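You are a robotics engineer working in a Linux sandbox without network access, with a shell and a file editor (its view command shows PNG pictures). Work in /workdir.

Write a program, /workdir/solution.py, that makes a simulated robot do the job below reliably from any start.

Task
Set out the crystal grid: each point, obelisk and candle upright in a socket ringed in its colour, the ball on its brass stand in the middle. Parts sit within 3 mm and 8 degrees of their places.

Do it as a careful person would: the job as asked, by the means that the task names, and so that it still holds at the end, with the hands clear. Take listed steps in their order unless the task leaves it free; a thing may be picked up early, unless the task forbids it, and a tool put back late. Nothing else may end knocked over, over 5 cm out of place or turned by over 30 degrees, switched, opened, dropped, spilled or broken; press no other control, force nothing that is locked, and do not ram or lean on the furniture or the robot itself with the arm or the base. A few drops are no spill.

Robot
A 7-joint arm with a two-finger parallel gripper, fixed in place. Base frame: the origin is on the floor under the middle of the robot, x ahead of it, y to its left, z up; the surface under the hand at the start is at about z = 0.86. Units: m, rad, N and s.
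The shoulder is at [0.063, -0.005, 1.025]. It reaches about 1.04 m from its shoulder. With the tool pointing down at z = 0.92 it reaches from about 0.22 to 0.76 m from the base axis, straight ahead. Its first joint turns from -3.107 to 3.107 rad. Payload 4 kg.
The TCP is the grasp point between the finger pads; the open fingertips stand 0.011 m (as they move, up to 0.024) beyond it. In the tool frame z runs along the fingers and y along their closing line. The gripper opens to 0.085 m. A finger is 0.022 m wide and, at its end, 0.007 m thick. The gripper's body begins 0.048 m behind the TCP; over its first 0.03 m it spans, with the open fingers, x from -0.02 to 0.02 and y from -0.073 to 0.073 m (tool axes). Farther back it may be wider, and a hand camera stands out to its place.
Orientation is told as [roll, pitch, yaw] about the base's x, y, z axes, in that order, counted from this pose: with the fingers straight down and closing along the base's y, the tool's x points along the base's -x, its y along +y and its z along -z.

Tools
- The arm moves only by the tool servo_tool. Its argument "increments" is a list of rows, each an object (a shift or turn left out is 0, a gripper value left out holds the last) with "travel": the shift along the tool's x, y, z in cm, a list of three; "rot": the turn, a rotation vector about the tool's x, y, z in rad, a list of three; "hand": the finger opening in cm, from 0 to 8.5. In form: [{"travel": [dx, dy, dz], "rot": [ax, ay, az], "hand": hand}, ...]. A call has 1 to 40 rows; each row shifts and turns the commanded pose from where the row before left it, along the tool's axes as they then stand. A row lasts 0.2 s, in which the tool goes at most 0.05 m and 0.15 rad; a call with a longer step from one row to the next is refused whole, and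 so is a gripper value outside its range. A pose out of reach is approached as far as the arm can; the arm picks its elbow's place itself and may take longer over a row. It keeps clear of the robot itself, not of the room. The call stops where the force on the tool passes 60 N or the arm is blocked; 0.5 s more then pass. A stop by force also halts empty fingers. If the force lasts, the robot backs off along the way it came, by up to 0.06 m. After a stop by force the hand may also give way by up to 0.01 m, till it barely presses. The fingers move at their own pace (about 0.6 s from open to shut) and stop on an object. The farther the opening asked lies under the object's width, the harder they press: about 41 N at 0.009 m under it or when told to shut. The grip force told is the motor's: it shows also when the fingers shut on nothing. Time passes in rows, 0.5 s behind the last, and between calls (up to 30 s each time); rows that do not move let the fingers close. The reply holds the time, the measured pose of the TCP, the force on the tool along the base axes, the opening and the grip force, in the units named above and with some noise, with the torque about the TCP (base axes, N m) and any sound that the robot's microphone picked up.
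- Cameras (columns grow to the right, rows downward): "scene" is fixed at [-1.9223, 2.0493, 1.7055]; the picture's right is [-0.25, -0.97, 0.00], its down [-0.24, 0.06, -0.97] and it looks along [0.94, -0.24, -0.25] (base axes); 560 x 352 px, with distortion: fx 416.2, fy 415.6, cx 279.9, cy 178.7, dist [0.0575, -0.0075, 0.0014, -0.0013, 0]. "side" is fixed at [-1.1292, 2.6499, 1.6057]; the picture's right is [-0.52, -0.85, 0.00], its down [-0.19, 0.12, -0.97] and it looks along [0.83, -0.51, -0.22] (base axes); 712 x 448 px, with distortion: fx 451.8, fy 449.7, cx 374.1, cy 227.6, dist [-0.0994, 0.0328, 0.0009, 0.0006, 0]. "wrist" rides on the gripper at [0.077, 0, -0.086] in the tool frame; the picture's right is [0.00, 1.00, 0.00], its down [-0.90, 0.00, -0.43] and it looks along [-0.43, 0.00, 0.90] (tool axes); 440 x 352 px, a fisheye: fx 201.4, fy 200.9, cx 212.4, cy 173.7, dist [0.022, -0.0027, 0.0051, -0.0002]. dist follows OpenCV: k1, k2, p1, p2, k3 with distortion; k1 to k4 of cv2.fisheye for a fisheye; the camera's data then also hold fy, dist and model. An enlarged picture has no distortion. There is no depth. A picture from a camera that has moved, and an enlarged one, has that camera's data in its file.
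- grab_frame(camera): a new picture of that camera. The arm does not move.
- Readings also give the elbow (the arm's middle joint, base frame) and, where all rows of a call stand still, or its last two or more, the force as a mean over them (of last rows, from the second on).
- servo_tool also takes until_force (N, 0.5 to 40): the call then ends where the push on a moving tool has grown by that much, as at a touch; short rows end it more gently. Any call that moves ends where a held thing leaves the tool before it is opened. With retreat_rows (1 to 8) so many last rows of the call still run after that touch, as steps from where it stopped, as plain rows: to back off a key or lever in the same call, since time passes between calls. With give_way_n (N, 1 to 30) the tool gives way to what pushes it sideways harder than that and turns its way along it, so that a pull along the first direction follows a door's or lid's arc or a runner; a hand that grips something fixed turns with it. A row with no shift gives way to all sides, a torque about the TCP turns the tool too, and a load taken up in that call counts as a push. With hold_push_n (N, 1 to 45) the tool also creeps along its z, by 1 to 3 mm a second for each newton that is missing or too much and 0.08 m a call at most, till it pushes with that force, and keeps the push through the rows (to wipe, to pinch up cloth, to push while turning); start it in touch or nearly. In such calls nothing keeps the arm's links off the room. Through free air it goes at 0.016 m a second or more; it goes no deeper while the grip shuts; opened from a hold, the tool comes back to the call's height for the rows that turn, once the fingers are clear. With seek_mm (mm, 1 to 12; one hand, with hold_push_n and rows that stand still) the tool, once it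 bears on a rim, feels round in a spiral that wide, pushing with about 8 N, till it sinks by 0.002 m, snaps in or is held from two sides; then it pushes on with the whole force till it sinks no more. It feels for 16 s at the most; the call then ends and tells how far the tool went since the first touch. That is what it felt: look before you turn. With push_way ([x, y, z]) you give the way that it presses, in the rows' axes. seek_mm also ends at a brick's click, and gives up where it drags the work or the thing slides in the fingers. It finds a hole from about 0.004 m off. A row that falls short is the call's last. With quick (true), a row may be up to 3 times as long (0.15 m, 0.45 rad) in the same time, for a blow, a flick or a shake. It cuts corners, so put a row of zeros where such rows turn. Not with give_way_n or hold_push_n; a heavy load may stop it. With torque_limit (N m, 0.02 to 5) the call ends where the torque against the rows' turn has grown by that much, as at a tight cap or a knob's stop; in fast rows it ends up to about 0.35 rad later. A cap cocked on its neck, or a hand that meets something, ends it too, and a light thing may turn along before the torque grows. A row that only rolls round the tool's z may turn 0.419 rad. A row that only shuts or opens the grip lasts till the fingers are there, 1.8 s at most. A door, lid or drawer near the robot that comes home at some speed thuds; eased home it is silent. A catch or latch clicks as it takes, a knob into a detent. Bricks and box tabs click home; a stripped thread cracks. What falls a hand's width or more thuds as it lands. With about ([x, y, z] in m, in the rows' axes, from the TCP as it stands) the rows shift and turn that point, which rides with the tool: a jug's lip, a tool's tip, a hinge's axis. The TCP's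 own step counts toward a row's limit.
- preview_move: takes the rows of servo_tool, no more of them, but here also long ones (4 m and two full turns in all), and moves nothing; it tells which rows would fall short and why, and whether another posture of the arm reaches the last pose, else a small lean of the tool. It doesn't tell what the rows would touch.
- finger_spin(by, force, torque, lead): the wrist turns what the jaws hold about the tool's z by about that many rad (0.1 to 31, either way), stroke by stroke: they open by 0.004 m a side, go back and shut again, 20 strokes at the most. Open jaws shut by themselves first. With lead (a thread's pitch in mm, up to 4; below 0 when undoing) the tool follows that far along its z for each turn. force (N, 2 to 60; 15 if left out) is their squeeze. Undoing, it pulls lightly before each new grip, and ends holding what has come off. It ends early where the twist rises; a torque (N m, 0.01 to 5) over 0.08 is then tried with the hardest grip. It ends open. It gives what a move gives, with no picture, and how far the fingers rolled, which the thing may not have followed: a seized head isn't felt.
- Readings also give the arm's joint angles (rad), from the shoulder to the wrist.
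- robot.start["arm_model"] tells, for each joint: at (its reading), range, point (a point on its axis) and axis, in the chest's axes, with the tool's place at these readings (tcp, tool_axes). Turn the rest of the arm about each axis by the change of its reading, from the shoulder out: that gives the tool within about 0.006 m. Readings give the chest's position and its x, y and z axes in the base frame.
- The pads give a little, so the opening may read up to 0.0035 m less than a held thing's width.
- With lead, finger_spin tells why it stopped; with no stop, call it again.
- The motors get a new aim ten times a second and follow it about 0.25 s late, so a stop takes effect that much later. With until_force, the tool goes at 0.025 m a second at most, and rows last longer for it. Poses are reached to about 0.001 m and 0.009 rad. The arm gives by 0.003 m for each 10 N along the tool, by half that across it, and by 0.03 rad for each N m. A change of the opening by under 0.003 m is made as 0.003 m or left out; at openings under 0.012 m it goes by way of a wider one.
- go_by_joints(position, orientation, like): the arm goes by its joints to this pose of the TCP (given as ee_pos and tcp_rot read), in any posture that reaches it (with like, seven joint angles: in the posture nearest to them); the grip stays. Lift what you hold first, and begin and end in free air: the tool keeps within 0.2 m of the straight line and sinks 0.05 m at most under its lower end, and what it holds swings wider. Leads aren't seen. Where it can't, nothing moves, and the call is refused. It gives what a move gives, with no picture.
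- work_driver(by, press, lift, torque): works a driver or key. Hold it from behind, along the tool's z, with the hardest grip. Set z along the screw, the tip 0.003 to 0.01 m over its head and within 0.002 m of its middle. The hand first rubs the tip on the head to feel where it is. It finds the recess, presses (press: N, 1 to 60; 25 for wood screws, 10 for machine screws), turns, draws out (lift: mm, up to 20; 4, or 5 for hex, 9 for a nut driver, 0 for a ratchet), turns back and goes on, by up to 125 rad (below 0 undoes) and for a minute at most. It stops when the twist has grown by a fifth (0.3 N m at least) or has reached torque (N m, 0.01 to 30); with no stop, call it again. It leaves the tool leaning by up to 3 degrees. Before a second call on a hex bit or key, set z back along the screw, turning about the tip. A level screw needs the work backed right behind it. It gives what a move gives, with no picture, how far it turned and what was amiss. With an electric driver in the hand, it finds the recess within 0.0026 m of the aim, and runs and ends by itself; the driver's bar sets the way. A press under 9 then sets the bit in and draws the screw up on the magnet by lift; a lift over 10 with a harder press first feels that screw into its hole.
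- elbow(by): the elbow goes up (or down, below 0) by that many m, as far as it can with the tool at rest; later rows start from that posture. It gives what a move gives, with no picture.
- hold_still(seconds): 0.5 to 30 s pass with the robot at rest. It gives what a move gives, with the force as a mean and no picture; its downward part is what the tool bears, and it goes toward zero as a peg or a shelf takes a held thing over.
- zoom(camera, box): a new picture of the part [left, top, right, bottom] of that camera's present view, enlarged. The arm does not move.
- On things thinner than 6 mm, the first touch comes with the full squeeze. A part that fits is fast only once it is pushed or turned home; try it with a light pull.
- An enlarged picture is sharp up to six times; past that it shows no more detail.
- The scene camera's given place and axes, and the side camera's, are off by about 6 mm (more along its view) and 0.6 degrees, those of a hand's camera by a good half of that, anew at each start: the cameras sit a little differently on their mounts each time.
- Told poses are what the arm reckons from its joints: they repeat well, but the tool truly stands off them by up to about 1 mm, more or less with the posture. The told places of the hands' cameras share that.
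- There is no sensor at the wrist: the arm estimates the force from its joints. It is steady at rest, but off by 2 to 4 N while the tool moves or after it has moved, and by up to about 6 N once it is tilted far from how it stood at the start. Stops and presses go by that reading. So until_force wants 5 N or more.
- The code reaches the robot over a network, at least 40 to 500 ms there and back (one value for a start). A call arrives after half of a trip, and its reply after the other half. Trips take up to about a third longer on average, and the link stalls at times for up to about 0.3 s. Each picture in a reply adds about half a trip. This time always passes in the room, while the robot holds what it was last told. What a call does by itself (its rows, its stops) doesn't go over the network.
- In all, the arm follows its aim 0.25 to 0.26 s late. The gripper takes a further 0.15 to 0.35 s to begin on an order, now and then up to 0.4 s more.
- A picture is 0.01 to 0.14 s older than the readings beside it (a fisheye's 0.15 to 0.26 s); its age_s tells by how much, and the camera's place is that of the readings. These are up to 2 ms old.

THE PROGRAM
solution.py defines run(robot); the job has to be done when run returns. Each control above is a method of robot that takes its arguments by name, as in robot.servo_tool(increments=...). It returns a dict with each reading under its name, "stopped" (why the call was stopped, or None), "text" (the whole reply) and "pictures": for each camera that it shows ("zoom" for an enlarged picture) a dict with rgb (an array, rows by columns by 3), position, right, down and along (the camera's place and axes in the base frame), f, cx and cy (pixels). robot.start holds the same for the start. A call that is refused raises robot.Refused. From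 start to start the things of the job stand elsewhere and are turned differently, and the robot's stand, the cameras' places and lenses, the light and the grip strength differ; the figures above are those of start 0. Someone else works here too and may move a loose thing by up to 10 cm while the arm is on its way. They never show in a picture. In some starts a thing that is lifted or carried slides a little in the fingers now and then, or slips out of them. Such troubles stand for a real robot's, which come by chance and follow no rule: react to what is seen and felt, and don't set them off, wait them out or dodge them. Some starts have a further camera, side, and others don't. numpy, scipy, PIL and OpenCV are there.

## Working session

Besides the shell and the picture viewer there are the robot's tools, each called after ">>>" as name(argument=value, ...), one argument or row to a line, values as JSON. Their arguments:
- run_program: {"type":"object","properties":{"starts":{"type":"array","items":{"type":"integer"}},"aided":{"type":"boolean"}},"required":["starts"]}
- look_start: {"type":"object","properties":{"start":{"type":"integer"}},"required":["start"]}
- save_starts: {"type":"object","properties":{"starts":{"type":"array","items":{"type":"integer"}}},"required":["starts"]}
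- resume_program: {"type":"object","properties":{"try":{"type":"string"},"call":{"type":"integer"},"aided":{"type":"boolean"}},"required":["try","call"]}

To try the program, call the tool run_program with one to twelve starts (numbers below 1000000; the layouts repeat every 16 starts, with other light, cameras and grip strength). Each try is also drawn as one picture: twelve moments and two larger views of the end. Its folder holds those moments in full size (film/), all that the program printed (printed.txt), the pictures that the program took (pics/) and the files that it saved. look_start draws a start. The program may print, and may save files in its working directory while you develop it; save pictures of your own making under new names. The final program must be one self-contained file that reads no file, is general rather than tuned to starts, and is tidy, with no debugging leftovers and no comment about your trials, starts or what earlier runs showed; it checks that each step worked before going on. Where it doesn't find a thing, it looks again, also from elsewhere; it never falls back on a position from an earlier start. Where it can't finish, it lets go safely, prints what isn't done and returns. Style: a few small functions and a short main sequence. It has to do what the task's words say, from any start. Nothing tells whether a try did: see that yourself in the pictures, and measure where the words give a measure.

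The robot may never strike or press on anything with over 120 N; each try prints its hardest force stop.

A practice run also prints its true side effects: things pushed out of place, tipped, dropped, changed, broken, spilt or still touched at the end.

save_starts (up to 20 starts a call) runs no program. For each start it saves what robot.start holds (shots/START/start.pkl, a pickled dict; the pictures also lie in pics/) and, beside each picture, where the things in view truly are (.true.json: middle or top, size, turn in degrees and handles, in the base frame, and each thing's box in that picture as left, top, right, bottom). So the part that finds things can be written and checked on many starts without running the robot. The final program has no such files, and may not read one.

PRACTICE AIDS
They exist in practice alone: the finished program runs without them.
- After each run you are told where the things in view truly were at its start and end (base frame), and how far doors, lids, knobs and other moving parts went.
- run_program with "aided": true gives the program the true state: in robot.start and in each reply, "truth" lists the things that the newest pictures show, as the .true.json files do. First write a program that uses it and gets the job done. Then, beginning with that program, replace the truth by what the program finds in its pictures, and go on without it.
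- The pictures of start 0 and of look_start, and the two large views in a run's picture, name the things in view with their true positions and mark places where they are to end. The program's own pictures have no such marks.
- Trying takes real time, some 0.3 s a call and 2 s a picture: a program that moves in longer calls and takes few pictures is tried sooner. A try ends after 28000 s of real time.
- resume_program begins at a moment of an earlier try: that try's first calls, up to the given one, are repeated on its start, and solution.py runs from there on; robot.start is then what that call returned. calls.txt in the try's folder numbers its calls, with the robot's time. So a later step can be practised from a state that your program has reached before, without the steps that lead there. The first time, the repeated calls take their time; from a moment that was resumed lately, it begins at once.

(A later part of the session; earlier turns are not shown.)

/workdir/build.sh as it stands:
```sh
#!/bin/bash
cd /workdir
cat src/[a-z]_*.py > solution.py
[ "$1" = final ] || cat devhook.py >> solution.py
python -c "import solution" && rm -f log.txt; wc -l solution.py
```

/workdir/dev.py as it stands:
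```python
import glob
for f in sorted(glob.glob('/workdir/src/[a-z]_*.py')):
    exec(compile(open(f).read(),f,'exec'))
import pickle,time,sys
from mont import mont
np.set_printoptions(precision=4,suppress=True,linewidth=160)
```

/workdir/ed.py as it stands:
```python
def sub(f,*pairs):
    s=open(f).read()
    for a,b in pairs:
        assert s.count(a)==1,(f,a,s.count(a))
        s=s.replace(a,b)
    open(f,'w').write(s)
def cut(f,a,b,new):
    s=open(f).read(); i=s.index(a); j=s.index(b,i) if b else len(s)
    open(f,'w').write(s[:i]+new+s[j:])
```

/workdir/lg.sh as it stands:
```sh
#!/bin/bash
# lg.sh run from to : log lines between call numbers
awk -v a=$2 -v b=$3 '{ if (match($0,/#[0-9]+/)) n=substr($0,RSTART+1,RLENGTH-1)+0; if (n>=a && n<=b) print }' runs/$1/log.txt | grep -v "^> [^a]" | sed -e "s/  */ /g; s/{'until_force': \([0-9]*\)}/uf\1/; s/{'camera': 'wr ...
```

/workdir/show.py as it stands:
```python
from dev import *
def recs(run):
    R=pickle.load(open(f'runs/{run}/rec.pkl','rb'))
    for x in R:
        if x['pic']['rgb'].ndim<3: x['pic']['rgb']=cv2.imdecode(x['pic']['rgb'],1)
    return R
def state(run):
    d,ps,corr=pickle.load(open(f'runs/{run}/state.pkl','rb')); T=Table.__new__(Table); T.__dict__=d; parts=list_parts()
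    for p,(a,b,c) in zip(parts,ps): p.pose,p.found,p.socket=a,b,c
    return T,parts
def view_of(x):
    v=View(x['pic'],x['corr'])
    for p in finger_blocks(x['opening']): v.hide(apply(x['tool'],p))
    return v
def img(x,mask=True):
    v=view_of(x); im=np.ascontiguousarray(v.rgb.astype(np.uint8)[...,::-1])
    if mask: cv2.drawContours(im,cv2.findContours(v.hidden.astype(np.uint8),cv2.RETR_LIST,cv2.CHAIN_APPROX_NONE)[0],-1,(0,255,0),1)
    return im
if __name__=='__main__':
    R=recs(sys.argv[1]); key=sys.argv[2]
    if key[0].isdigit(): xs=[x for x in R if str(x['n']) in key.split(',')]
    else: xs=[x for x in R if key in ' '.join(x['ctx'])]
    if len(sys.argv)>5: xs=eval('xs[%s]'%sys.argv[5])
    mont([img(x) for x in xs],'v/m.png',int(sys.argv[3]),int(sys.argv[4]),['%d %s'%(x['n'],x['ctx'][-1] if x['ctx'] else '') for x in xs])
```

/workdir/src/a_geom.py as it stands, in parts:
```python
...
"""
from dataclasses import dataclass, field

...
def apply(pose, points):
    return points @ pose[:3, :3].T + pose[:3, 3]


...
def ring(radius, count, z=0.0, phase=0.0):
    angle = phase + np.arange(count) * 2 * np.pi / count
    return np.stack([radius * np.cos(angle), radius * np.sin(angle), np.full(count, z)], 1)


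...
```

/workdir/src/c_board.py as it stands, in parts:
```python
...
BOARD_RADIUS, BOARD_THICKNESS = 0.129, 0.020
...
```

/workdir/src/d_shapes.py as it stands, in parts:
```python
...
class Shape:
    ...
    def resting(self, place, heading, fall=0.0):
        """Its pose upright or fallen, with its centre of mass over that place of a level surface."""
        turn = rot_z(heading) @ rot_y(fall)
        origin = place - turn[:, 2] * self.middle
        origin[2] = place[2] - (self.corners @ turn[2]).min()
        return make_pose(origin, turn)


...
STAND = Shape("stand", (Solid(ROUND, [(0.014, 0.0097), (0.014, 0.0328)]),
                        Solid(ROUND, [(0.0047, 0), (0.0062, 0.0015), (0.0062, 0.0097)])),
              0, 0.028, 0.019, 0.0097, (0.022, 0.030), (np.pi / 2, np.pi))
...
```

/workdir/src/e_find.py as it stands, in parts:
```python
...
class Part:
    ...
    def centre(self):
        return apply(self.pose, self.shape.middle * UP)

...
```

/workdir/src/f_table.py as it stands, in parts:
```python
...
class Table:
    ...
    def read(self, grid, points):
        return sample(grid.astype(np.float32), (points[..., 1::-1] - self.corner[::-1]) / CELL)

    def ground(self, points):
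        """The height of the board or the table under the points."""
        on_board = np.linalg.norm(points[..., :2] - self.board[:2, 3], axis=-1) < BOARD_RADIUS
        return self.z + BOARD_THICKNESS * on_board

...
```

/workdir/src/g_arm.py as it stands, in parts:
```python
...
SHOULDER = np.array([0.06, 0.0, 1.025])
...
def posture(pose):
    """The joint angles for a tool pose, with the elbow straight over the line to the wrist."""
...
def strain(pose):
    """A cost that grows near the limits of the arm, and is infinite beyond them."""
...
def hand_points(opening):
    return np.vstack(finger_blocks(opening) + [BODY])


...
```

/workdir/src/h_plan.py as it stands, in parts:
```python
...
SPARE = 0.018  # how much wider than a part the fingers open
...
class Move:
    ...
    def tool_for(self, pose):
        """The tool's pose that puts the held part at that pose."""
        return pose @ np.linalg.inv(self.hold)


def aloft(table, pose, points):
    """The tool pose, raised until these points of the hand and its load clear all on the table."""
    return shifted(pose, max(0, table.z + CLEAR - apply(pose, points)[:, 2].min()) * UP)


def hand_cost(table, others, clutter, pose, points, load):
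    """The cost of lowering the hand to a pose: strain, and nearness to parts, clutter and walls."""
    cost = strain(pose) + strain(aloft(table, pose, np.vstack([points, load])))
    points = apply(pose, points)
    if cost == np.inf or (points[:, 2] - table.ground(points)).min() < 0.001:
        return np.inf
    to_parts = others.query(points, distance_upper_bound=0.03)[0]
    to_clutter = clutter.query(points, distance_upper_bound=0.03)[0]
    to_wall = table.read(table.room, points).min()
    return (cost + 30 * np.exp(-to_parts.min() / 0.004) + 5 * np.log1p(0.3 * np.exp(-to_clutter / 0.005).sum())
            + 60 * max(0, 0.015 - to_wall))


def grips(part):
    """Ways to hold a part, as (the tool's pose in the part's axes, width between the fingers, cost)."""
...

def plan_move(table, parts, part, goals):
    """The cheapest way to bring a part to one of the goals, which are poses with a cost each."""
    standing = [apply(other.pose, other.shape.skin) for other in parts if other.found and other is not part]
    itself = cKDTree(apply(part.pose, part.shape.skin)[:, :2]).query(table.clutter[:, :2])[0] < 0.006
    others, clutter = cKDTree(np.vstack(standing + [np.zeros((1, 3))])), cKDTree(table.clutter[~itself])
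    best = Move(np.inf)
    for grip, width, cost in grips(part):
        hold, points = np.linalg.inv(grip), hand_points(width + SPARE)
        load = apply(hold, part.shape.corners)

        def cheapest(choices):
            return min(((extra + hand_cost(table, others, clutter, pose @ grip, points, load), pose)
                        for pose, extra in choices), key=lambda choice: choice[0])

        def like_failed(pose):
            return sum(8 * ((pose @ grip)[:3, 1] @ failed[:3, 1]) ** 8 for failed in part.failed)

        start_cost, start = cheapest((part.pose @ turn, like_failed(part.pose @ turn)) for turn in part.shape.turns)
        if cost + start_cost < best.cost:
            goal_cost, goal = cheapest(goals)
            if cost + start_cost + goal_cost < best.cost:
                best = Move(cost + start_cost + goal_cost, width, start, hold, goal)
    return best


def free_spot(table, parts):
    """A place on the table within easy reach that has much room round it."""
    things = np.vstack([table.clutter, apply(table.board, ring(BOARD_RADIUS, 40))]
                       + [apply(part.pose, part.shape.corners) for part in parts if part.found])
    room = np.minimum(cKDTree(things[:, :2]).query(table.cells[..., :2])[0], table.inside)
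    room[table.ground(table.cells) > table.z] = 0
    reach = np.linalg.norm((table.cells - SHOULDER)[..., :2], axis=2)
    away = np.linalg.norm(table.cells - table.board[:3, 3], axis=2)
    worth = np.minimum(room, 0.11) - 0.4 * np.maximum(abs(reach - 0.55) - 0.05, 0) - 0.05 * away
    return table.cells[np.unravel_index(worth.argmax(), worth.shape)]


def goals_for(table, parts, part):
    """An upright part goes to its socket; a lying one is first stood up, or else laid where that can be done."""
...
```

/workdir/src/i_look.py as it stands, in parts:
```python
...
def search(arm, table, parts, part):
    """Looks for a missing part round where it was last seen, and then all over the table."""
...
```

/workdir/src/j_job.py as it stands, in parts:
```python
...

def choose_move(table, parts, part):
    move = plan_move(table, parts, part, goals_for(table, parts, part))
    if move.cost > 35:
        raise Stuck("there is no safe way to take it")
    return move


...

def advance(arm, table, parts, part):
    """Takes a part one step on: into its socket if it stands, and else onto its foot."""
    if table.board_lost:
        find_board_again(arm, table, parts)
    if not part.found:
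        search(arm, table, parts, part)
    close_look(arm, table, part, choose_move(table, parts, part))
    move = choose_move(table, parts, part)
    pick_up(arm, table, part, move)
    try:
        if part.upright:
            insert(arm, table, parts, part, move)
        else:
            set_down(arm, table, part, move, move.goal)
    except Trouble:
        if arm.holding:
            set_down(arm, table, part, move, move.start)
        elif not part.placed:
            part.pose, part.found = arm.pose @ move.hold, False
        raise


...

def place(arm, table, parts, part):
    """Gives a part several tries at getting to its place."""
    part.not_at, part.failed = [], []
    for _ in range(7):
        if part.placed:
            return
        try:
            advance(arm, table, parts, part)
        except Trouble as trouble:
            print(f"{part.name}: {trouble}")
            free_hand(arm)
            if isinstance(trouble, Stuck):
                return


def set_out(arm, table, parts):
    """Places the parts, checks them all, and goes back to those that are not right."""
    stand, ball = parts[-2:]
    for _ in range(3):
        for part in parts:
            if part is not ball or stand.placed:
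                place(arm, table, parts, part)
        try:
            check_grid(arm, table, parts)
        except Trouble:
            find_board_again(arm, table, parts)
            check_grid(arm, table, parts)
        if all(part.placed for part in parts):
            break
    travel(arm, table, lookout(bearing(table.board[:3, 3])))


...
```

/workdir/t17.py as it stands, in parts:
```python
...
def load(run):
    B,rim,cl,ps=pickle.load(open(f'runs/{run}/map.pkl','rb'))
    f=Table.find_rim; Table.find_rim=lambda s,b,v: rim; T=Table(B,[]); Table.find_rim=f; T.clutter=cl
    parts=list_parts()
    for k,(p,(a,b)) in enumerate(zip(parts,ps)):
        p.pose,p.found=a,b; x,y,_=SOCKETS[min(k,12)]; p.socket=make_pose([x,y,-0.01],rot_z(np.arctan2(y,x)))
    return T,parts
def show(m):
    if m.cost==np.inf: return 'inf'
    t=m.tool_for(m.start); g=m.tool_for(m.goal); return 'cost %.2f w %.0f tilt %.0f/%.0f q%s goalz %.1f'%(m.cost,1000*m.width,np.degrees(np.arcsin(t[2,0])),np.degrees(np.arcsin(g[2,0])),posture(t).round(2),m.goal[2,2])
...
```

```bash
cd /workdir && cat > t18.py <<'E'
from t17 import *
def breakdown(T,parts,part,m):
    standing=[apply(o.pose,o.shape.skin) for o in parts if o.found and o is not part]
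    itself=cKDTree(apply(part.pose,part.shape.skin)[:,:2]).query(T.clutter[:,:2])[0]<0.006
    O,C=cKDTree(np.vstack(standing)),cKDTree(T.clutter[~itself]); out=''
    for pose in (m.tool_for(m.start),m.tool_for(m.goal)):
        P=hand_points(m.width+SPARE); pts=apply(pose,P); d=C.query(pts)
        out+=' | strain %.1f %.1f parts %.0f clutter %.0f (%.1f at %s) wall %.0f gnd %.1f'%(strain(pose),strain(aloft(T,pose,P)),1000*O.query(pts)[0].min(),1000*d[0].min(),5*np.log1p(.3*np.exp(-d[0]/.005).sum()),C.data[d[1][d[0].argmin()]],1000*T.read(T.room,pts).min(),1000*(pts[:,2].min()-T.z))
    return out
if __name__=='__main__':
    T,parts=load('009_start7'); p=parts[12]; p.pose=STAND.resting(np.array([0.5536,-0.0722,T.z]),np.arctan2(-.13,-.99),np.pi/2); p.found=True
    for q in parts[:12]: q.pose=T.board@q.socket
    G=goals_for(T,parts,p)
    for g in (G,G[:24]):
        m=plan_move(T,parts,p,g); print(show(m),breakdown(T,parts,p,m) if m.width else '')
    T,parts=load('009_start5'); print([q.centre[:2].round(2) for q in parts])
    p=parts[2]
    for h in (40,220,90):
        p.pose=p.shape.resting(np.array([0.70,0.40,T.z]),np.radians(h),p.shape.falls[0])
        m=plan_move(T,parts,p,goals_for(T,parts,p)); print(show(m),breakdown(T,parts,p,m))
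    p.pose=p.shape.resting(np.array([0.70,0.40,T.z]),np.radians(137),p.shape.falls[0])
    for g,w,c in grips(p)[-10:]:
        pose=p.pose@g; P=hand_points(w+SPARE); print(w,round(c,1),strain(pose),strain(aloft(T,pose,P)),apply(pose,P)[:,2].min()-T.z,posture(pose).round(2))
E
python t18.py
```

```text
cost 13.58 w 28 tilt 0/0 q[-0.15  0.6   0.    1.56 -0.    0.98  0.28] goalz 0.0  | strain 0.0 0.0 parts 29 clutter 5 (5.2 at [ 0.575 -0.055  0.945]) wall 213 gnd 6.1 | strain 0.2 0.2 parts 91 clutter 84 (0.0 at [0.665 0.395 0.87 ]) wall 275 gnd 6.1
inf 
[array([0.64, 0.39]), array([ 0.68, -0.05]), array([0.61, 0.44]), array([0.52, 0.  ]), array([0.66, 0.43]), array([ 0.5 , -0.07]), array([ 0.59, -0.11]), array([0.57, 0.47]), array([0.51, 0.41]), array([0.53, 0.59]), array([ 0.61, -0.16]), array([ 0.61, -0.21]), array([0.58, 0.02]), array([ 0.67, -0.21])]
cost 22.09 w 23 tilt 25/25 q[ 0.53  0.89  0.    1.08 -0.11  0.75  0.23] goalz 0.0  | strain 0.0 0.0 parts 5 clutter 34 (0.0 at [0.7   0.32  0.875]) wall 314 gnd 3.5 | strain 0.4 0.4 parts 9 clutter 4 (1.2 at [ 0.585 -0.095  0.965]) wall 47 gnd 3.5
cost 29.89 w 23 tilt 30/30 q[ 0.52  0.84  0.    1.22 -0.16  0.57  0.29] goalz 0.0  | strain 0.0 0.0 parts 3 clutter 31 (0.0 at [0.7   0.32  0.875]) wall 325 gnd 3.5 | strain 0.5 0.4 parts 9 clutter 3 (1.2 at [ 0.585 -0.095  0.945]) wall 58 gnd 3.5
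cost 22.14 w 23 tilt 45/45 q[ 0.25  1.07  0.    0.89 -0.86  1.13  1.69] goalz 0.0  | strain 0.5 0.4 parts 10 clutter 22 (0.2 at [0.66  0.355 0.87 ]) wall 330 gnd 3.2 | strain 0.6 0.5 parts 6 clutter 7 (1.7 at [ 0.585 -0.095  0.925]) wall 79 gnd 3.2
0.0595 3.7 0.045783637542883615 0.028811738404547697 0.0065247696881759465 [ 0.5   0.86  0.    1.19 -0.28  0.61  0.52]
0.0595 3.7 0.5743486999335362 0.6024057126918969 0.0065247696881759465 [ 0.5   0.86  0.    1.19 -0.28  0.61 -2.62]
0.0595 3.5 0.009675609676767564 inf 0.0070467248197571 [ 0.53  1.04  0.    0.7  -0.08  1.15  0.31]
0.0595 3.5 inf inf 0.0070467248197571 [ 0.53  1.04  0.    0.7  -0.08  1.15 -2.83]
0.0595 3.2 inf inf 0.007224753994979016 [ 0.56  1.35  0.    0.   -0.    1.79  0.26]
0.0595 3.2 inf inf 0.007224753994979016 [ 0.56  1.35  0.    0.   -0.    1.79 -2.89]
0.0595 3.5 inf inf 0.0070467248197571 [0.59 1.38 0.   0.   0.07 2.01 0.25]
0.0595 3.5 inf inf 0.0070467248197571 [ 0.59  1.38  0.    0.    0.07  2.01 -2.89]
0.0595 3.7 inf inf 0.0065247696881759465 [0.61 1.43 0.   0.   0.13 2.22 0.26]
0.0595 3.7 inf inf 0.0065247696881759465 [ 0.61  1.43  0.    0.    0.13  2.22 -2.88]
```

```bash
cd /workdir && python - <<'E'
from ed import *
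cut('src/h_plan.py','def free_spot(',None,'''def free_spots(table, others):
    """Three places on the table within easy reach that have room round them, with a cost for each."""
    things = np.vstack([table.clutter, apply(table.board, ring(BOARD_RADIUS, 60))]
                       + [apply(other.pose, other.shape.corners) for other in others])
    room = np.minimum(cKDTree(things[:, :2]).query(table.cells[..., :2])[0], table.inside)
    room[table.ground(table.cells) > table.z] = -1
    reach = np.linalg.norm((table.cells - SHOULDER)[..., :2], axis=2)
    away = np.linalg.norm(table.cells - table.board[:3, 3], axis=2)
    worth = np.minimum(room, 0.09) - 0.3 * np.maximum(abs(reach - 0.57) - 0.1, 0) - 0.03 * away
    for _ in range(3):
        best = np.unravel_index(worth.argmax(), worth.shape)
        yield table.cells[best], 400 * max(0, 0.05 - room[best])
        worth[np.linalg.norm(table.cells - table.cells[best], axis=2) < 0.1] = -np.inf


def best_move(table, parts, part):
    """An upright part goes to its socket; a fallen one is stood up, or else laid where that can be done."""
    shape, others = part.shape, [other for other in parts if other.found and other is not part]
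    if part.upright:
        return plan_move(table, others, part, [(table.board @ part.socket @ turn, 0) for turn in shape.turns])
    spots, headings = list(free_spots(table, others)), np.arange(16) * np.pi / 8
    standing = [(shape.resting(spot, heading), cost) for spot, cost in spots for heading in headings]
    move, lying = plan_move(table, others, part, standing), []
    if move.cost < 8:
        return move
    for spot, cost in spots:
        for pose in (shape.resting(spot, heading, shape.falls[0]) for heading in headings[::2]):
            then = plan_move(table, others, replace(part, pose=pose, failed=[]), standing).cost
            lying += [(pose @ turn, 3 + cost + then) for turn in shape.turns if then < np.inf]
    return plan_move(table, others, part, standing + lying)
''')
sub('src/h_plan.py',("def plan_move(table, parts, part, goals):","def plan_move(table, others, part, goals):"),
('''    standing = [apply(other.pose, other.shape.skin) for other in parts if other.found and other is not part]
''','''    skins = cKDTree(np.vstack([apply(other.pose, other.shape.skin) for other in others] + [np.zeros((1, 3))]))
'''),('''    others, clutter = cKDTree(np.vstack(standing + [np.zeros((1, 3))])), cKDTree(table.clutter[~itself])
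    best = Move(np.inf)
''','''    clutter, best = cKDTree(table.clutter[~itself]), Move(np.inf)
'''),("extra + hand_cost(table, others,","extra + hand_cost(table, skins,"),("def hand_cost(table, others,","def hand_cost(table, skins,"),("to_parts = others.query","to_parts = skins.query"))
sub('src/a_geom.py',("dataclass, field","dataclass, field, replace"))
sub('src/j_job.py',('''def choose_move(table, parts, part):
    move = plan_move(table, parts, part, goals_for(table, parts, part))
    if move.cost > 35:''','''def choose_move(table, parts, part, daring):
    move = best_move(table, parts, part)
    if move.cost > daring:'''),('def advance(arm, table, parts, part):','def advance(arm, table, parts, part, daring):'),
('part, choose_move(table, parts, part))','part, choose_move(table, parts, part, daring))'),('move = choose_move(table, parts, part)','move = choose_move(table, parts, part, daring + 2)'),
('''def place(arm, table, parts, part):
    """Gives a part several tries at getting to its place."""''','''def place(arm, table, parts, part, daring):
    """Gives a part several tries at getting to its place, by moves that cost no more than daring."""'''),
('            advance(arm, table, parts, part)','            advance(arm, table, parts, part, daring)'),('                place(arm, table, parts, part)','                place(arm, table, parts, part, daring)'),
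('''    """Places the parts, checks them all, and goes back to those that are not right."""
    stand, ball = parts[-2:]
    for _ in range(3):''','''    """Places the parts, checks them all, and goes back to those that were hemmed in or are not right."""
    stand, ball = parts[-2:]
    for daring in (15, 25, 35):'''))
open('t18.py','w').write('''from t17 import *
T,parts=load('009_start7'); p=parts[12]; p.pose=STAND.resting(np.array([0.5536,-0.0722,T.z]),np.arctan2(-.13,-.99),np.pi/2); p.found=True
for q in parts[:12]: q.pose=T.board@q.socket
def chain(p):
    out=''
    for k in range(4):
        t=time.time(); m=best_move(T,parts,p); out+=' | '+show(m).split(' q')[0]+' %.0fs'%(time.time()-t)
        if m.cost==np.inf or p.upright: break
        p.pose=m.goal; out+=str(p.centre[:2].round(2))
    return out
print(chain(p)); p.pose=STAND.resting(np.array([0.5536,-0.0722,T.z]),0,np.pi); print(chain(p))
T,parts=load('009_start5'); p=parts[2]
for h in (40,220,90,137):
    p.pose=p.shape.resting(np.array([0.73,0.42,T.z]),np.radians(h),p.shape.falls[0]); print(h,chain(p))
''')
E
python t18.py; ./build.sh
```

```text
 | cost 10.31 w 28 tilt 0/0 5s[0.55 0.32] | cost 1.82 w 28 tilt 40/-50 0s[0.55 0.32] | cost 4.91 w 28 tilt 0/0 0s
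 | cost 13.17 w 28 tilt -45/45 5s[0.55 0.32] | cost 1.86 w 28 tilt 40/-50 0s[0.55 0.32] | cost 4.91 w 28 tilt 0/0 0s
40  | cost 34.87 w 23 tilt 25/25 3s[ 0.53 -0.16] | cost 7.33 w 23 tilt 0/0 4s[0.5  0.49] | cost 2.77 w 23 tilt 40/-50 0s[0.5  0.49] | cost 0.55 w 20 tilt 10/10 0s
220  | cost 15.79 w 23 tilt 40/-50 3s[0.5  0.49] | cost 0.55 w 20 tilt 10/10 0s
90  | cost 13.37 w 60 tilt 30/-30 3s[0.5  0.49] | cost 3.44 w 23 tilt 40/-50 0s[0.5  0.49] | cost 0.55 w 20 tilt 10/10 0s
137  | cost 34.60 w 60 tilt 30/-30 3s[0.5  0.49] | cost 3.44 w 23 tilt 40/-50 0s[0.5  0.49] | cost 0.55 w 20 tilt 10/10 0s
1453 solution.py
```

>>> run_program(
  starts=[4,5,7,8,9,10],
  aided=true,
)

```text
start 4: the program ran to its end; ended at 623 s after 310 calls; force stops 0; side effects: none; picture: runs/014_start4/film.png
truly, at the start (base frame, m): amethyst point middle [0.494, 0.382, 0.89], turned 180.0 degrees; rose quartz point middle [0.667, -0.221, 0.89], turned -16.0 degrees; citrine point middle [0.55, 0.382, 0.89], turned 175.0 degrees; aventurine point middle [0.599, -0.232, 0.89], turned -96.0 degrees; sodalite point middle [0.533, 0.455, 0.89], turned -125.0 degrees; jasper point middle [0.556, -0.037, 0.89], turned 47.0 degrees; agate obelisk middle [0.498, -0.041, 0.883], turned -6.0 degrees; spell candle middle [0.598, 0.431, 0.891], turned -178.0 degrees; agate obelisk middle [0.741, 0.31, 0.883], turned 54.0 degrees; spell candle middle [0.798, 0.082, 0.891], turned 112.0 degrees; agate obelisk middle [0.647, 0.384, 0.883], turned 128.0 degrees; spell candle middle [0.492, -0.14, 0.891], turned 17.0 degrees; ball stand middle [0.56, -0.118, 0.876], turned 170.0 degrees; crystal ball middle [0.647, -0.124, 0.878], turned -149.0 degrees; grid board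 middle [0.576, 0.161, 0.87], turned -85.0 degrees
truly, at the end (base frame, m): amethyst point middle [0.625, 0.162, 0.9], turned -174.0 degrees; rose quartz point middle [0.595, 0.204, 0.9], turned -55.0 degrees; citrine point middle [0.543, 0.2, 0.9], turned -175.0 degrees; aventurine point middle [0.522, 0.152, 0.9], turned -55.0 degrees; sodalite point middle [0.551, 0.11, 0.9], turned -175.0 degrees; jasper point middle [0.604, 0.115, 0.9], turned 65.0 degrees; agate obelisk middle [0.633, 0.071, 0.893], turned -55.0 degrees; spell candle middle [0.678, 0.166, 0.901], turned 142.0 degrees; agate obelisk middle [0.618, 0.252, 0.893], turned 65.0 degrees; spell candle middle [0.53, 0.062, 0.901], turned -153.0 degrees; agate obelisk middle [0.47, 0.148, 0.893], turned 95.0 degrees; spell candle middle [0.514, 0.243, 0.901], turned 36.0 degrees; crystal ball middle [0.573, 0.157, 0.918], turned -41.0 degrees; grid board middle [0.573, 0.157, 0.87], turned -85.0 degrees; stand block middle [0.633, -0.02, 0.867], turned -85.0 degrees; cork ring middle [0.56, -0.097, 0.864], turned -84.0 degrees
truly, parts that move: cauldron handle turns from 0 (shut) to 207 (open) degrees: -0 at the start, -0 to -0 on the way, -0 at the end
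The crystal grid is set out.

start 5: the program ran to its end; ended at 562 s after 315 calls; force stops 0; side effects: none; picture: runs/014_start5/film.png
truly, at the start (base frame, m): rose quartz point middle [0.682, -0.054, 0.89], turned 15.0 degrees; citrine point middle [0.61, 0.436, 0.89], turned 99.0 degrees; aventurine point middle [0.523, 0.001, 0.89], turned -135.0 degrees; sodalite point middle [0.663, 0.432, 0.89], turned -113.0 degrees; jasper point middle [0.501, -0.066, 0.89], turned 115.0 degrees; agate obelisk middle [0.591, -0.112, 0.883], turned 103.0 degrees; spell candle middle [0.535, 0.587, 0.891], turned -155.0 degrees; agate obelisk middle [0.513, 0.406, 0.883], turned -112.0 degrees; spell candle middle [0.608, -0.158, 0.891], turned -180.0 degrees; agate obelisk middle [0.569, 0.474, 0.883], turned 77.0 degrees; spell candle middle [0.608, -0.215, 0.891], turned 7.0 degrees; ball stand middle [0.584, 0.014, 0.876], turned -160.0 degrees; crystal ball middle [0.671, -0.212, 0.878], turned -134.0 degrees; grid board middle [0.618, 0.205, 0.87], turned -89.0 degrees; stand block middle [0.66, 0.02, 0.867], turned -89.0 degrees
truly, at the end (base frame, m): amethyst point middle [0.67, 0.205, 0.9], turned -59.0 degrees; rose quartz point middle [0.644, 0.25, 0.9], turned -119.0 degrees; citrine point middle [0.591, 0.25, 0.9], turned 121.0 degrees; aventurine point middle [0.566, 0.205, 0.9], turned -119.0 degrees; sodalite point middle [0.593, 0.159, 0.9], turned -59.0 degrees; jasper point middle [0.645, 0.161, 0.9], turned 120.0 degrees; agate obelisk middle [0.515, 0.203, 0.893], turned -179.0 degrees; spell candle middle [0.567, 0.114, 0.901], turned -154.0 degrees; agate obelisk middle [0.671, 0.115, 0.893], turned 120.0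 degrees; spell candle middle [0.723, 0.207, 0.901], turned -102.0 degrees; agate obelisk middle [0.669, 0.296, 0.893], turned 61.0 degrees; spell candle middle [0.565, 0.295, 0.901], turned -23.0 degrees; ball stand middle [0.618, 0.205, 0.887], turned 156.0 degrees; crystal ball middle [0.618, 0.205, 0.918], turned 151.0 degrees; grid board middle [0.618, 0.205, 0.87], turned -89.0 degrees; stand block middle [0.66, 0.02, 0.867], turned -89.0 degrees
truly, parts that move: cauldron handle turns from 0 (shut) to 207 (open) degrees: -0 at the start, -0 to -0 on the way, -0 at the end
ball: there is no safe way to take it
The crystal grid is set out.

start 7: the program ran to its end; ended at 643 s after 347 calls; force stops 0; side effects: none; picture: runs/014_start7/film.png
truly, at the start (base frame, m): amethyst point middle [0.617, 0.347, 0.89], turned 87.0 degrees; rose quartz point middle [0.511, -0.048, 0.89], turned 96.0 degrees; citrine point middle [0.633, 0.415, 0.89], turned 166.0 degrees; aventurine point middle [0.634, -0.324, 0.89], turned -89.0 degrees; sodalite point middle [0.577, 0.452, 0.89], turned -8.0 degrees; jasper point middle [0.539, -0.252, 0.89], turned -71.0 degrees; agate obelisk middle [0.441, -0.096, 0.883], turned -93.0 degrees; spell candle middle [0.696, 0.332, 0.891], turned -63.0 degrees; agate obelisk middle [0.551, 0.383, 0.883], turned -176.0 degrees; spell candle middle [0.675, -0.091, 0.891], turned 165.0 degrees; agate obelisk middle [0.762, 0.279, 0.883], turned -56.0 degrees; spell candle middle [0.58, -0.166, 0.891], turned 47.0 degrees; ball stand middle [0.556, -0.072, 0.874], turned -82.0 degrees; crystal ball middle [0.632, -0.225, 0.878], turned 53.0 degrees; grid board middle [0.592, 0.109, 0.87], turned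 -93.0 degrees
truly, at the end (base frame, m): amethyst point middle [0.643, 0.105, 0.9], turned 57.0 degrees; rose quartz point middle [0.619, 0.151, 0.9], turned 117.0 degrees; citrine point middle [0.567, 0.153, 0.9], turned 177.0 degrees; aventurine point middle [0.538, 0.11, 0.9], turned -63.0 degrees; sodalite point middle [0.562, 0.064, 0.9], turned -63.0 degrees; jasper point middle [0.614, 0.06, 0.9], turned -3.0 degrees; agate obelisk middle [0.487, 0.113, 0.893], turned -93.0 degrees; spell candle middle [0.544, 0.2, 0.901], turned -141.0 degrees; agate obelisk middle [0.648, 0.194, 0.893], turned -123.0 degrees; spell candle middle [0.694, 0.101, 0.901], turned 162.0 degrees; agate obelisk middle [0.638, 0.014, 0.893], turned -153.0 degrees; spell candle middle [0.533, 0.02, 0.901], turned 104.0 degrees; ball stand middle [0.59, 0.108, 0.887], turned 15.0 degrees; crystal ball middle [0.59, 0.108, 0.918], turned 93.0 degrees; grid board middle [0.591, 0.107, 0.87], turned -93.0 degrees; stand block middle [0.614, -0.08, 0.867], turned -83.0 degrees
truly, parts that move: cauldron handle turns from 0 (shut) to 207 (open) degrees: -0 at the start, -0 to -0 on the way, -0 at the end
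sodalite point: stopped on the way up: stopped in row 6: the held thing left the tool; the commanded pose is now the measured one
The crystal grid is set out.

start 8: the program ran to its end; ended at 618 s after 310 calls; force stops 0; side effects: none; picture: runs/014_start8/film.png
truly, at the start (base frame, m): amethyst point middle [0.637, 0.303, 0.89], turned 26.0 degrees; rose quartz point middle [0.755, -0.041, 0.89], turned 141.0 degrees; citrine point middle [0.706, 0.368, 0.89], turned 43.0 degrees; aventurine point middle [0.658, -0.209, 0.89], turned 144.0 degrees; sodalite point middle [0.687, 0.217, 0.89], turned -6.0 degrees; jasper point middle [0.468, -0.21, 0.89], turned 112.0 degrees; agate obelisk middle [0.604, -0.329, 0.883], turned 3.0 degrees; spell candle middle [0.576, 0.27, 0.891], turned 63.0 degrees; agate obelisk middle [0.528, 0.213, 0.883], turned -9.0 degrees; spell candle middle [0.472, -0.158, 0.891], turned 23.0 degrees; agate obelisk middle [0.623, 0.224, 0.883], turned -48.0 degrees; spell candle middle [0.532, -0.128, 0.891], turned 136.0 degrees; ball stand middle [0.591, -0.203, 0.876], turned -51.0 degrees; crystal ball middle [0.546, -0.342, 0.878], turned -47.0 degrees; cork ring middle [0.546, -0.213, 0.864], turned -89.0 degrees; stand block middle [0.625, -0.143, 0.867], turned -89.0 degrees
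truly, at the end (base frame, m): amethyst point middle [0.635, 0.043, 0.9], turned 1.0 degrees; rose quartz point middle [0.609, 0.087, 0.9], turned -179.0 degrees; citrine point middle [0.556, 0.087, 0.9], turned 61.0 degrees; aventurine point middle [0.531, 0.041, 0.9], turned -179.0 degrees; sodalite point middle [0.558, -0.004, 0.9], turned -60.0 degrees; jasper point middle [0.609, -0.002, 0.9], turned -119.0 degrees; agate obelisk middle [0.479, 0.041, 0.893], turned 90.0 degrees; spell candle middle [0.687, 0.044, 0.901], turned 34.0 degrees; agate obelisk middle [0.636, -0.047, 0.893], turned -149.0 degrees; spell candle middle [0.53, 0.131, 0.901], turned 24.0 degrees; agate obelisk middle [0.634, 0.133, 0.893], turned 61.0 degrees; spell candle middle [0.531, -0.049, 0.901], turned -148.0 degrees; crystal ball middle [0.582, 0.042, 0.918], turned -137.0 degrees; grid board middle [0.583, 0.042, 0.87], turned -89.0 degrees; stand block middle [0.625, -0.143, 0.867], turned -89.0 degrees; black salt jar lid middle [0.775, -0.126, 0.942], turned -101.0 degrees
truly, parts that move: cauldron handle turns from 0 (shut) to 207 (open) degrees: -0 at the start, -0 to -0 on the way, -0 at the end
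The crystal grid is set out.

start 9: the program ran to its end; ended at 656 s after 342 calls; force stops 0; side effects: none; picture: runs/014_start9/film.png
truly, at the start (base frame, m): amethyst point middle [0.514, 0.348, 0.89], turned -166.0 degrees; rose quartz point middle [0.547, -0.359, 0.89], turned 157.0 degrees; citrine point middle [0.514, 0.244, 0.89], turned 106.0 degrees; aventurine point middle [0.536, -0.248, 0.89], turned 165.0 degrees; sodalite point middle [0.612, 0.313, 0.89], turned -53.0 degrees; jasper point middle [0.445, -0.32, 0.89], turned -130.0 degrees; agate obelisk middle [0.792, -0.035, 0.883], turned -24.0 degrees; spell candle middle [0.67, 0.355, 0.891], turned 159.0 degrees; agate obelisk middle [0.6, 0.226, 0.883], turned 102.0 degrees; spell candle middle [0.576, -0.292, 0.891], turned 69.0 degrees; agate obelisk middle [0.692, 0.281, 0.883], turned -88.0 degrees; spell candle middle [0.582, -0.212, 0.891], turned 172.0 degrees; ball stand middle [0.454, -0.163, 0.876], turned 137.0 degrees; crystal ball middle [0.486, -0.249, 0.878], turned 10.0 degrees; cork ring middle [0.54, -0.189, 0.864], turned -93.0 degrees; stand block middle [0.624, -0.123, 0.867], turned -93.0 degrees
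truly, at the end (base frame, m): amethyst point middle [0.64, 0.057, 0.9], turned 178.0 degrees; rose quartz point middle [0.617, 0.104, 0.9], turned 57.0 degrees; citrine point middle [0.565, 0.107, 0.9], turned 117.0 degrees; aventurine point middle [0.537, 0.064, 0.9], turned 177.0 degrees; sodalite point middle [0.56, 0.017, 0.9], turned -123.0 degrees; jasper point middle [0.612, 0.014, 0.9], turned 176.0 degrees; agate obelisk middle [0.636, -0.032, 0.893], turned -63.0 degrees; spell candle middle [0.531, -0.026, 0.901], turned 171.0 degrees; agate obelisk middle [0.485, 0.067, 0.893], turned 87.0 degrees; spell candle middle [0.542, 0.153, 0.901], turned 50.0 degrees; agate obelisk middle [0.645, 0.147, 0.893], turned -33.0 degrees; spell candle middle [0.692, 0.055, 0.901], turned -132.0 degrees; crystal ball middle [0.588, 0.06, 0.918], turned 36.0 degrees; grid board middle [0.589, 0.06, 0.87], turned -93.0 degrees; stand block middle [0.624, -0.123, 0.867], turned -93.0 degrees; black salt jar lid middle [0.774, -0.115, 0.942], turned -104.0 degrees
truly, parts that move: cauldron handle turns from 0 (shut) to 207 (open) degrees: -0 at the start, -0 to -0 on the way, -0 at the end
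sodalite point: it sits askew in the fingers
sodalite point: stopped on the way: stopped in row 13: the held thing left the tool; the commanded pose is now the measured one
The crystal grid is set out.

start 10: the program ran to its end; ended at 560 s after 311 calls; force stops 0; side effects: none; picture: runs/014_start10/film.png
truly, at the start (base frame, m): amethyst point middle [0.632, 0.416, 0.89], turned -30.0 degrees; rose quartz point middle [0.768, -0.123, 0.89], turned 134.0 degrees; citrine point middle [0.66, 0.281, 0.89], turned -77.0 degrees; aventurine point middle [0.65, -0.284, 0.89], turned -48.0 degrees; sodalite point middle [0.607, 0.321, 0.89], turned -139.0 degrees; jasper point middle [0.613, -0.338, 0.89], turned 103.0 degrees; agate obelisk middle [0.569, -0.118, 0.883], turned -81.0 degrees; spell candle middle [0.813, 0.186, 0.891], turned -167.0 degrees; agate obelisk middle [0.565, 0.393, 0.883], turned 11.0 degrees; spell candle middle [0.571, -0.162, 0.891], turned -160.0 degrees; agate obelisk middle [0.505, 0.319, 0.883], turned -64.0 degrees; spell candle middle [0.584, -0.289, 0.891], turned 142.0 degrees; ball stand middle [0.633, -0.093, 0.876], turned -23.0 degrees; crystal ball middle [0.749, -0.201, 0.878], turned -26.0 degrees; cork ring middle [0.63, -0.17, 0.864], turned -87.0 degrees; grid board middle [0.656, 0.086, 0.87], turned -87.0 degrees
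truly, at the end (base frame, m): amethyst point middle [0.706, 0.088, 0.9], turned -57.0 degrees; rose quartz point middle [0.678, 0.131, 0.9], turned 123.0 degrees; citrine point middle [0.626, 0.128, 0.9], turned -117.0 degrees; aventurine point middle [0.602, 0.083, 0.9], turned -57.0 degrees; sodalite point middle [0.63, 0.038, 0.9], turned -176.0 degrees; jasper point middle [0.683, 0.041, 0.9], turned 63.0 degrees; agate obelisk middle [0.71, -0.003, 0.893], turned -57.0 degrees; spell candle middle [0.598, 0.173, 0.901], turned 136.0 degrees; agate obelisk middle [0.701, 0.177, 0.893], turned 63.0 degrees; spell candle middle [0.606, -0.007, 0.901], turned -126.0 degrees; agate obelisk middle [0.55, 0.079, 0.893], turned -87.0 degrees; spell candle middle [0.757, 0.09, 0.901], turned 175.0 degrees; ball stand middle [0.653, 0.085, 0.887], turned -5.0 degrees; crystal ball middle [0.653, 0.085, 0.918], turned 37.0 degrees; grid board middle [0.654, 0.085, 0.87], turned -87.0 degrees; stand block middle [0.706, -0.096, 0.867], turned -87.0 degrees
truly, parts that move: cauldron handle turns from 0 (shut) to 207 (open) degrees: -0 at the start, -0 to -0 on the way, -0 at the end
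The crystal grid is set out.
```

```bash
cd /workdir && cat > sm.py <<'E'
import re,sys,glob
for f in sorted(sum((glob.glob(f'runs/{a}*/log.txt') for a in sys.argv[1:]),[])):
    L=open(f).read().split('\n'); n=0; out=[]; part=''; mins={}
    def mn(k,v): mins[k]=min(mins.get(k,9),v)
    for i,l in enumerate(L):
        l=re.sub(' +',' ',l)
        m=re.match(r' #(\d+)',l)
        if m: n=int(m.group(1))
        if l.startswith('> advance:'): part=l[10:14]
        if 'seek_mm' in l: out.append(f'#{n} {part} seek '+(re.search(r'touch: (\[.*?\])',L[i+1]) or [0,'?'])[1])
        if l.startswith('! TROUBLE') and not L[i-1].startswith('! TROUBLE'): out.append(f'#{n} {part} '+l[10:90])
        if 'SLID' in l: out.append(f'#{n} '+l[20:])
        if 'leant' in l or 'sound' in l: out.append(f'#{n} '+l[5:110])
        if 'Traceback' in l: out.append('CRASH')
        if l.startswith('< lower_into') and 'False' in l: out.append(f'#{n} '+l[2:])
        if l.startswith('< is_seated'):
            m=re.search(r'(True|False) n(\d) ([\d.-]+)',l); mn('seat'+m[2],float(m[3]))
            if m[1]=='False': out.append(f'#{n} '+l[2:])
        if l.startswith('< close_look'): mn('close',float(re.search(r'merit ([\d.]+)',l)[1]))
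        if l.startswith('< measure_hold'): mn('hold',max(map(float,re.search(r'fit ([\d.-]+) ([\d.-]+)',l).groups())))
        if l.startswith(' board d'): mn('board',float(l.split()[-1]))
        if l.startswith('< choose_move'):
            c=float(re.search(r'cost ([\d.]+)',l)[1])
            if c>8 and L[i+1].startswith('> pick'): out.append(f'#{n} {part} '+l[19:].split(' q[')[0])
        if l.startswith(' sight'):
            if n>100 or 'MISS' in l or '0.55' not in l[:12]: out.append(f'#{n}'+(l if len(l)<130 else ' '+';'.join(x for x in l.split(';') if 'MISS' in x)))
            for v in re.findall(r'\] ([\d.]+)',l): mn('sight',float(v))
    print(f[5:-8],mins); [print('    ',o) for o in out]
E
python sm.py 014
```

```text
014_start10 {'sight': 0.63, 'close': 0.84, 'board': 0.83, 'hold': 0.76, 'seat1': 0.7, 'seat3': 0.46}
     #149 soda seek [-0.003, -0.0026, 0.0002]
     #200 obel seek [-0.0028, -0.0003, 0.0002]
014_start4 {'sight': 0.5, 'close': 0.79, 'board': 0.79, 'hold': 0.72, 'seat1': 0.77, 'seat3': 0.52}
     #71  citrine point MISSING 0.50
     #71 sight 0.36 citr [550. 382. 885.] 0.50
     #85 amet seek [-0.0029, -0.0031, 0.0001]
     #134 aven seek [-0.0003, -0.0009, -0.009]
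     #151 soda seek [-0.0033, -0.0021, 0.0002]
014_start5 {'sight': 0.54, 'close': 0.79, 'board': 0.84, 'hold': 0.62, 'seat1': 0.72, 'seat3': 0.47}
     #67  rose quartz point MISSING 0.62
     #67 sight 0.36 rose [682. -53. 885.] 0.54
     #285 ball choose_move there is no safe way to take it 
     #294 ball cost 15.29 w 36 tilt 0/0
014_start7 {'sight': 0.45, 'close': 0.76, 'board': 0.66, 'hold': 0.74, 'seat1': 0.69, 'seat3': 0.49}
     #71  stand MISSING 0.41
     #71 sight 0.36 stan [554. -72. 875.] 0.45 TILT 90
     #102 rose seek [-0.0033, -0.0025, 0.0002]
     #144 soda insert stopped on the way up: stopped in row 6: the held thing left the tool; th
     #154 sight 0.55 soda [577. 451. 886.] 0.72
014_start8 {'sight': 0.64, 'close': 0.84, 'board': 0.83, 'hold': 0.66, 'seat1': 0.78, 'seat3': 0.47}
     #273 stan cost 8.56 w 28 tilt -20/-20
     #289 ball cost 8.30 w 36 tilt 0/0
014_start9 {'sight': 0.45, 'close': 0.74, 'board': 0.76, 'hold': 0.57, 'seat1': 0.76, 'seat3': 0.45}
     #71  citrine point MISSING 0.52; obelisk MISSING 0.62
     #71 sight 0.36 citr [514. 244. 885.] 0.52; obel [792. -35. 879.] 0.54
     #85 amet seek [-0.0033, -0.0036, 0.0001]
     #146 soda measure_hold it sits askew in the fingers 
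     #152 soda advance it sits askew in the fingers 
     #159 soda insert stopped on the way: stopped in row 13: the held thing left the tool; the 
     #169 sight 0.55 sodalite point MISSING 0.45
     #169 sight 0.36 soda [581. 49. 905.] 0.45
     #216 obel seek [-0.0036, -0.0029, 0.0002]
     #233 obel seek [-0.0001, 0.0001, -0.0088]
     #250 obel seek [-0.0007, 0.0007, 0.0001]
```

```bash
cd /workdir && ./lg.sh 014_start9 138 160 200; grep -h "is_seated.* n3" runs/014*/log.txt | sed 's/rose quartz/rose/; s/ point//' | awk '{v[$4]=v[$4]" "$7} END{for(k in v) print k, v[k]}'; grep -h "< measure_hold" runs/014*/log.txt | sed 's/  */ /g' | awk '{for(i=1;i<=NF;i++) if($i=="fit") v[$4]=v[$4]" "$(i+1)"/"$(i+2)} END{for(k in v) print k, v[k]}'; python show.py 014_start9 130,144,146,165,166,171 3 448
```

```text
 #138 zoom box [172, 128, 244, 200]}
< close_look 0.1s sodalite point merit 0.91 true d[ 0.3 -0.37 -4.55] tilt 0
< choose_move 0.1s cost 0.19 w 20 tilt 0/0 q[ 0.52 0.9 0. 0.91 -0. 1.34 0.11] goalq[ 0.04 0.57 0. 1.51 -0. 1.06 -0.63] goalz 1.0
 #139 t272 servo n3 3.8 p [614. 312.6 987.1] err [ 1.7 -0.03 0.56] F [ 0.5 -1.6 0.1] open 38.0 g 0.2 q1 0.43 
 #140 t276 servo n5 uf10 p [613.2 312.7 905.6] err [ 0.9 0.07 -0.17] F [ 1. 0.6 -0.7] open 38.0 g 0.1 q1 0.41 
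 #141 t277 servo n1 0 p [613.2 312.7 905.5] err [ 0.9 0.07 -0.27] F [ 0.9 0.6 -0.8] open 20.0 g 31.7 q1 0.41 
< pick_up 0.0s 
 #142 t279 servo n6 p [ 612.8 312.6 1010.5] err [ 0.5 -0.03 -0. ] F [ 0. 1.3 -2.3] open 20.0 g 31.2 q1 0.44 
 #143 t283 servo n15 p [ 561.5 18.2 1010.7] err [-0.12 0.12 0.2 ] F [ 0.8 0. -0.9] open 20.0 g 31.6 q1 -0.00 
 #144 zoom box [66, 56, 266, 256]}
 board d[1.19 0.08 0.14] yaw 0.06 fit 0.89
 #145 t287 servo n4 uf10 p [562.6 18.4 936.5] err [-0.25 0.26 -0.71] F [ 1.3 -0.7 -0.4] open 20.0 g 31.6 q1 0.00 
 #146 zoom box [152, 152, 264, 264]}
! TROUBLE measure_hold it sits askew in the fingers 
! TROUBLE insert it sits askew in the fingers 
 #147 t289 servo n4 p [ 563.1 18.3 1010.1] err [ 0.25 0.16 -0.4 ] F [ 0.1 -1. -1.9] open 20.0 g 31.5 q1 0.00 
 #148 t293 servo n15 p [ 614.8 313.7 1011.1] err [1.88 0.62 0.6 ] F [-0.2 -0.6 -0.9] open 20.0 g 32.0 q1 0.44 
 #149 t298 servo n5 uf10 p [614.2 313.5 913.5] err [ 1.28 0.42 -0. ] F [ 0.4 -0.2 -1.6] open 20.0 g 31.9 q1 0.40 
 #150 t301 servo n21 uf6 p [614.1 313.5 905.7] err [ 1.18 0.42 12.2 ] F [ 1.1 0.9 -0.2] open 20.0 g 32.0 q1 0.40 row 13: FORCE
 #151 t303 servo n1 3.8 p [614.1 313.4 905.7] err [ 0. -0.1 0. ] F [ 1. 1.1 -0.6] open 38.0 g 0.0 q1 0.40 
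 #152 t304 servo n5 p [614.1 313.1 987.4] err [ 0. -0.4 -0.99] F [ 0.7 0.5 -0.7] open 38.0 g 0.1 q1 0.42 
< set_down 0.0s True [612.3 312.63 860.45] r[ 0. 0. -53.98]
! TROUBLE advance it sits askew in the fingers 
< free_hand 0.0s 
> advance:sodalite point
< choose_move 0.1s cost 0.19 w 20 tilt 0/0 q[ 0.52 0.9 0. 0.91 -0. 1.34 0.11] goalq[ 0.04 0.57 0. 1.51 -0. 1.06 -0.63] goalz 1.0
 #153 t306 servo n3 5.0 p [612.6 312.1 995.4] err [ 0.3 -0.53 -0.37] F [ 0.1 -1.5 -1.3] open 50.0 g 0.0 q1 0.42 
 #154 zoom box [173, 127, 245, 199]}
< close_look 0.1s sodalite point merit 0.91 true d[ 0.32 0.38 -4.55] tilt 0
< choose_move 0.1s cost 0.20 w 20 tilt 0/0 q[ 0.52 0.9 0. 0.9 -0. 1.34 0.1 ] goalq[ 0.04 0.57 0. 1.51 -0. 1.06 -0.63] goalz 1.0
 #155 t308 servo n3 3.8 p [613.4 313.2 986.2] err [ 0.08 -0.18 -0.34] F [-0.1 -0.3 0.2] open 38.0 g 0.0 q1 0.42 
 #156 t312 servo n5 uf10 p [613.6 312.8 905.2] err [ 0.28 -0.58 -0.57] F [0.4 0.4 0.2] open 38.0 g 0.0 q1 0.41 
 #157 t313 servo n1 0 p [613.6 312.8 905.3] err [ 0.28 -0.58 -0.47] F [0.4 0.1 0.3] open 20.0 g 31.9 q1 0.40 
< pick_up 0.0s 
 #158 t315 servo n6 p [ 612.9 313.5 1009. ] err [-0.42 0.12 -1.3 ] F [ 1.5 0.7 -0.6] open 20.0 g 31.6 q1 0.43 
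 #159 t318 servo n15 p [ 566.6 23.9 1009.7] err [ 4.48 5.28 -0.6 ] F [ 1.8 0.7 -0.7] open 0.0 g 25.5 q1 0.01 row 13: the held thing left the tool
 TEXT heard: thud | row 13: the held thing left the tool; the commanded pose is now the measured one
! TROUBLE insert stopped on the way: row 13: the held thing left the tool; the commanded pose is now the measured one 
! TROUBLE advance stopped on the way: row 13: the held thing left the tool; the commanded pose is now the measured one 
< free_hand 0.0s 
> advance:sodalite point
 #160 t320 servo n8 8.5 p [ 570.1 22.4 1062.9] err [-0.21 -0.01 -0.16] F [-0.1 -0.4 -0.3] open 85.2 g 0.2 q1 -0.09 
rose  0.58 0.60 0.56 0.53 0.57 0.63 0.61
jasper  0.59 0.60 0.57 0.56 0.58 0.58 0.56
stand  0.83
aventurine  0.57 0.60 0.60 0.59 0.58 0.59 0.59
ball  0.82 0.80 0.73 0.78 0.84 0.83
citrine  0.61 0.66 0.63 0.64 0.63 0.65 0.64
sodalite  0.57 0.57 0.57 0.57 0.54 0.59 0.53
amethyst  0.61 0.67 0.63 0.62 0.62 0.65 0.64
candle  0.62 0.65 0.58 0.65 0.61 0.59 0.59 0.64 0.59 0.59 0.63 0.59 0.59 0.61 0.64 0.54 0.59 0.62 0.54 0.57 0.58
obelisk  0.50 0.46 0.55 0.54 0.56 0.52 0.53 0.47 0.57 0.54 0.47 0.57 0.56 0.49 0.51 0.52 0.54 0.47 0.45 0.46 0.54
stand  0.79/0.84 0.88/0.88 0.78/0.66 0.87/0.79 0.81/0.80 0.77/0.80
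ball  0.83/0.61 0.79/0.68 0.80/0.81 0.80/0.80 0.81/0.81 0.82/0.82
candle  0.90/0.88 0.78/0.75 0.78/0.65 0.72/0.50 0.82/0.85 0.86/0.79 0.87/0.90 0.37/0.80 0.74/0.63 0.79/0.79 0.76/0.62 0.83/0.59 0.71/0.62 0.74/0.41 0.65/0.70 0.65/0.52 0.78/0.59 0.76/0.65
obelisk  0.88/0.88 0.76/0.48 0.93/0.93 0.67/0.94 0.88/0.76 0.93/0.93 0.87/0.59 0.79/0.59 0.93/0.93 0.90/0.92 0.91/0.91 0.74/0.50 0.94/0.94 0.66/0.58 0.94/0.94 0.86/0.70 0.79/0.68 0.67/0.67
point  0.76/0.72 0.86/0.83 0.82/0.78 0.87/0.87 0.95/0.67 0.85/0.85 0.83/0.76 0.87/0.88 0.85/0.85 0.85/0.85 0.94/0.94 0.82/0.71 0.88/0.88 0.62/0.60 0.85/0.87 0.87/0.88 0.85/0.69 0.84/0.84 0.85/0.85 0.76/0.77 0.84/0.81 0.85/0.71 0.82/0.71 0.86/0.86 0.83/0.83 0.85/0.85 0.88/0.83 0.74/0.44 0.83/0.77 0.83/0.83 0.62/0.59 0.85/0.56 0.66/0.69 0.57/0.44 0.59/0.45 0.80/0.69
```

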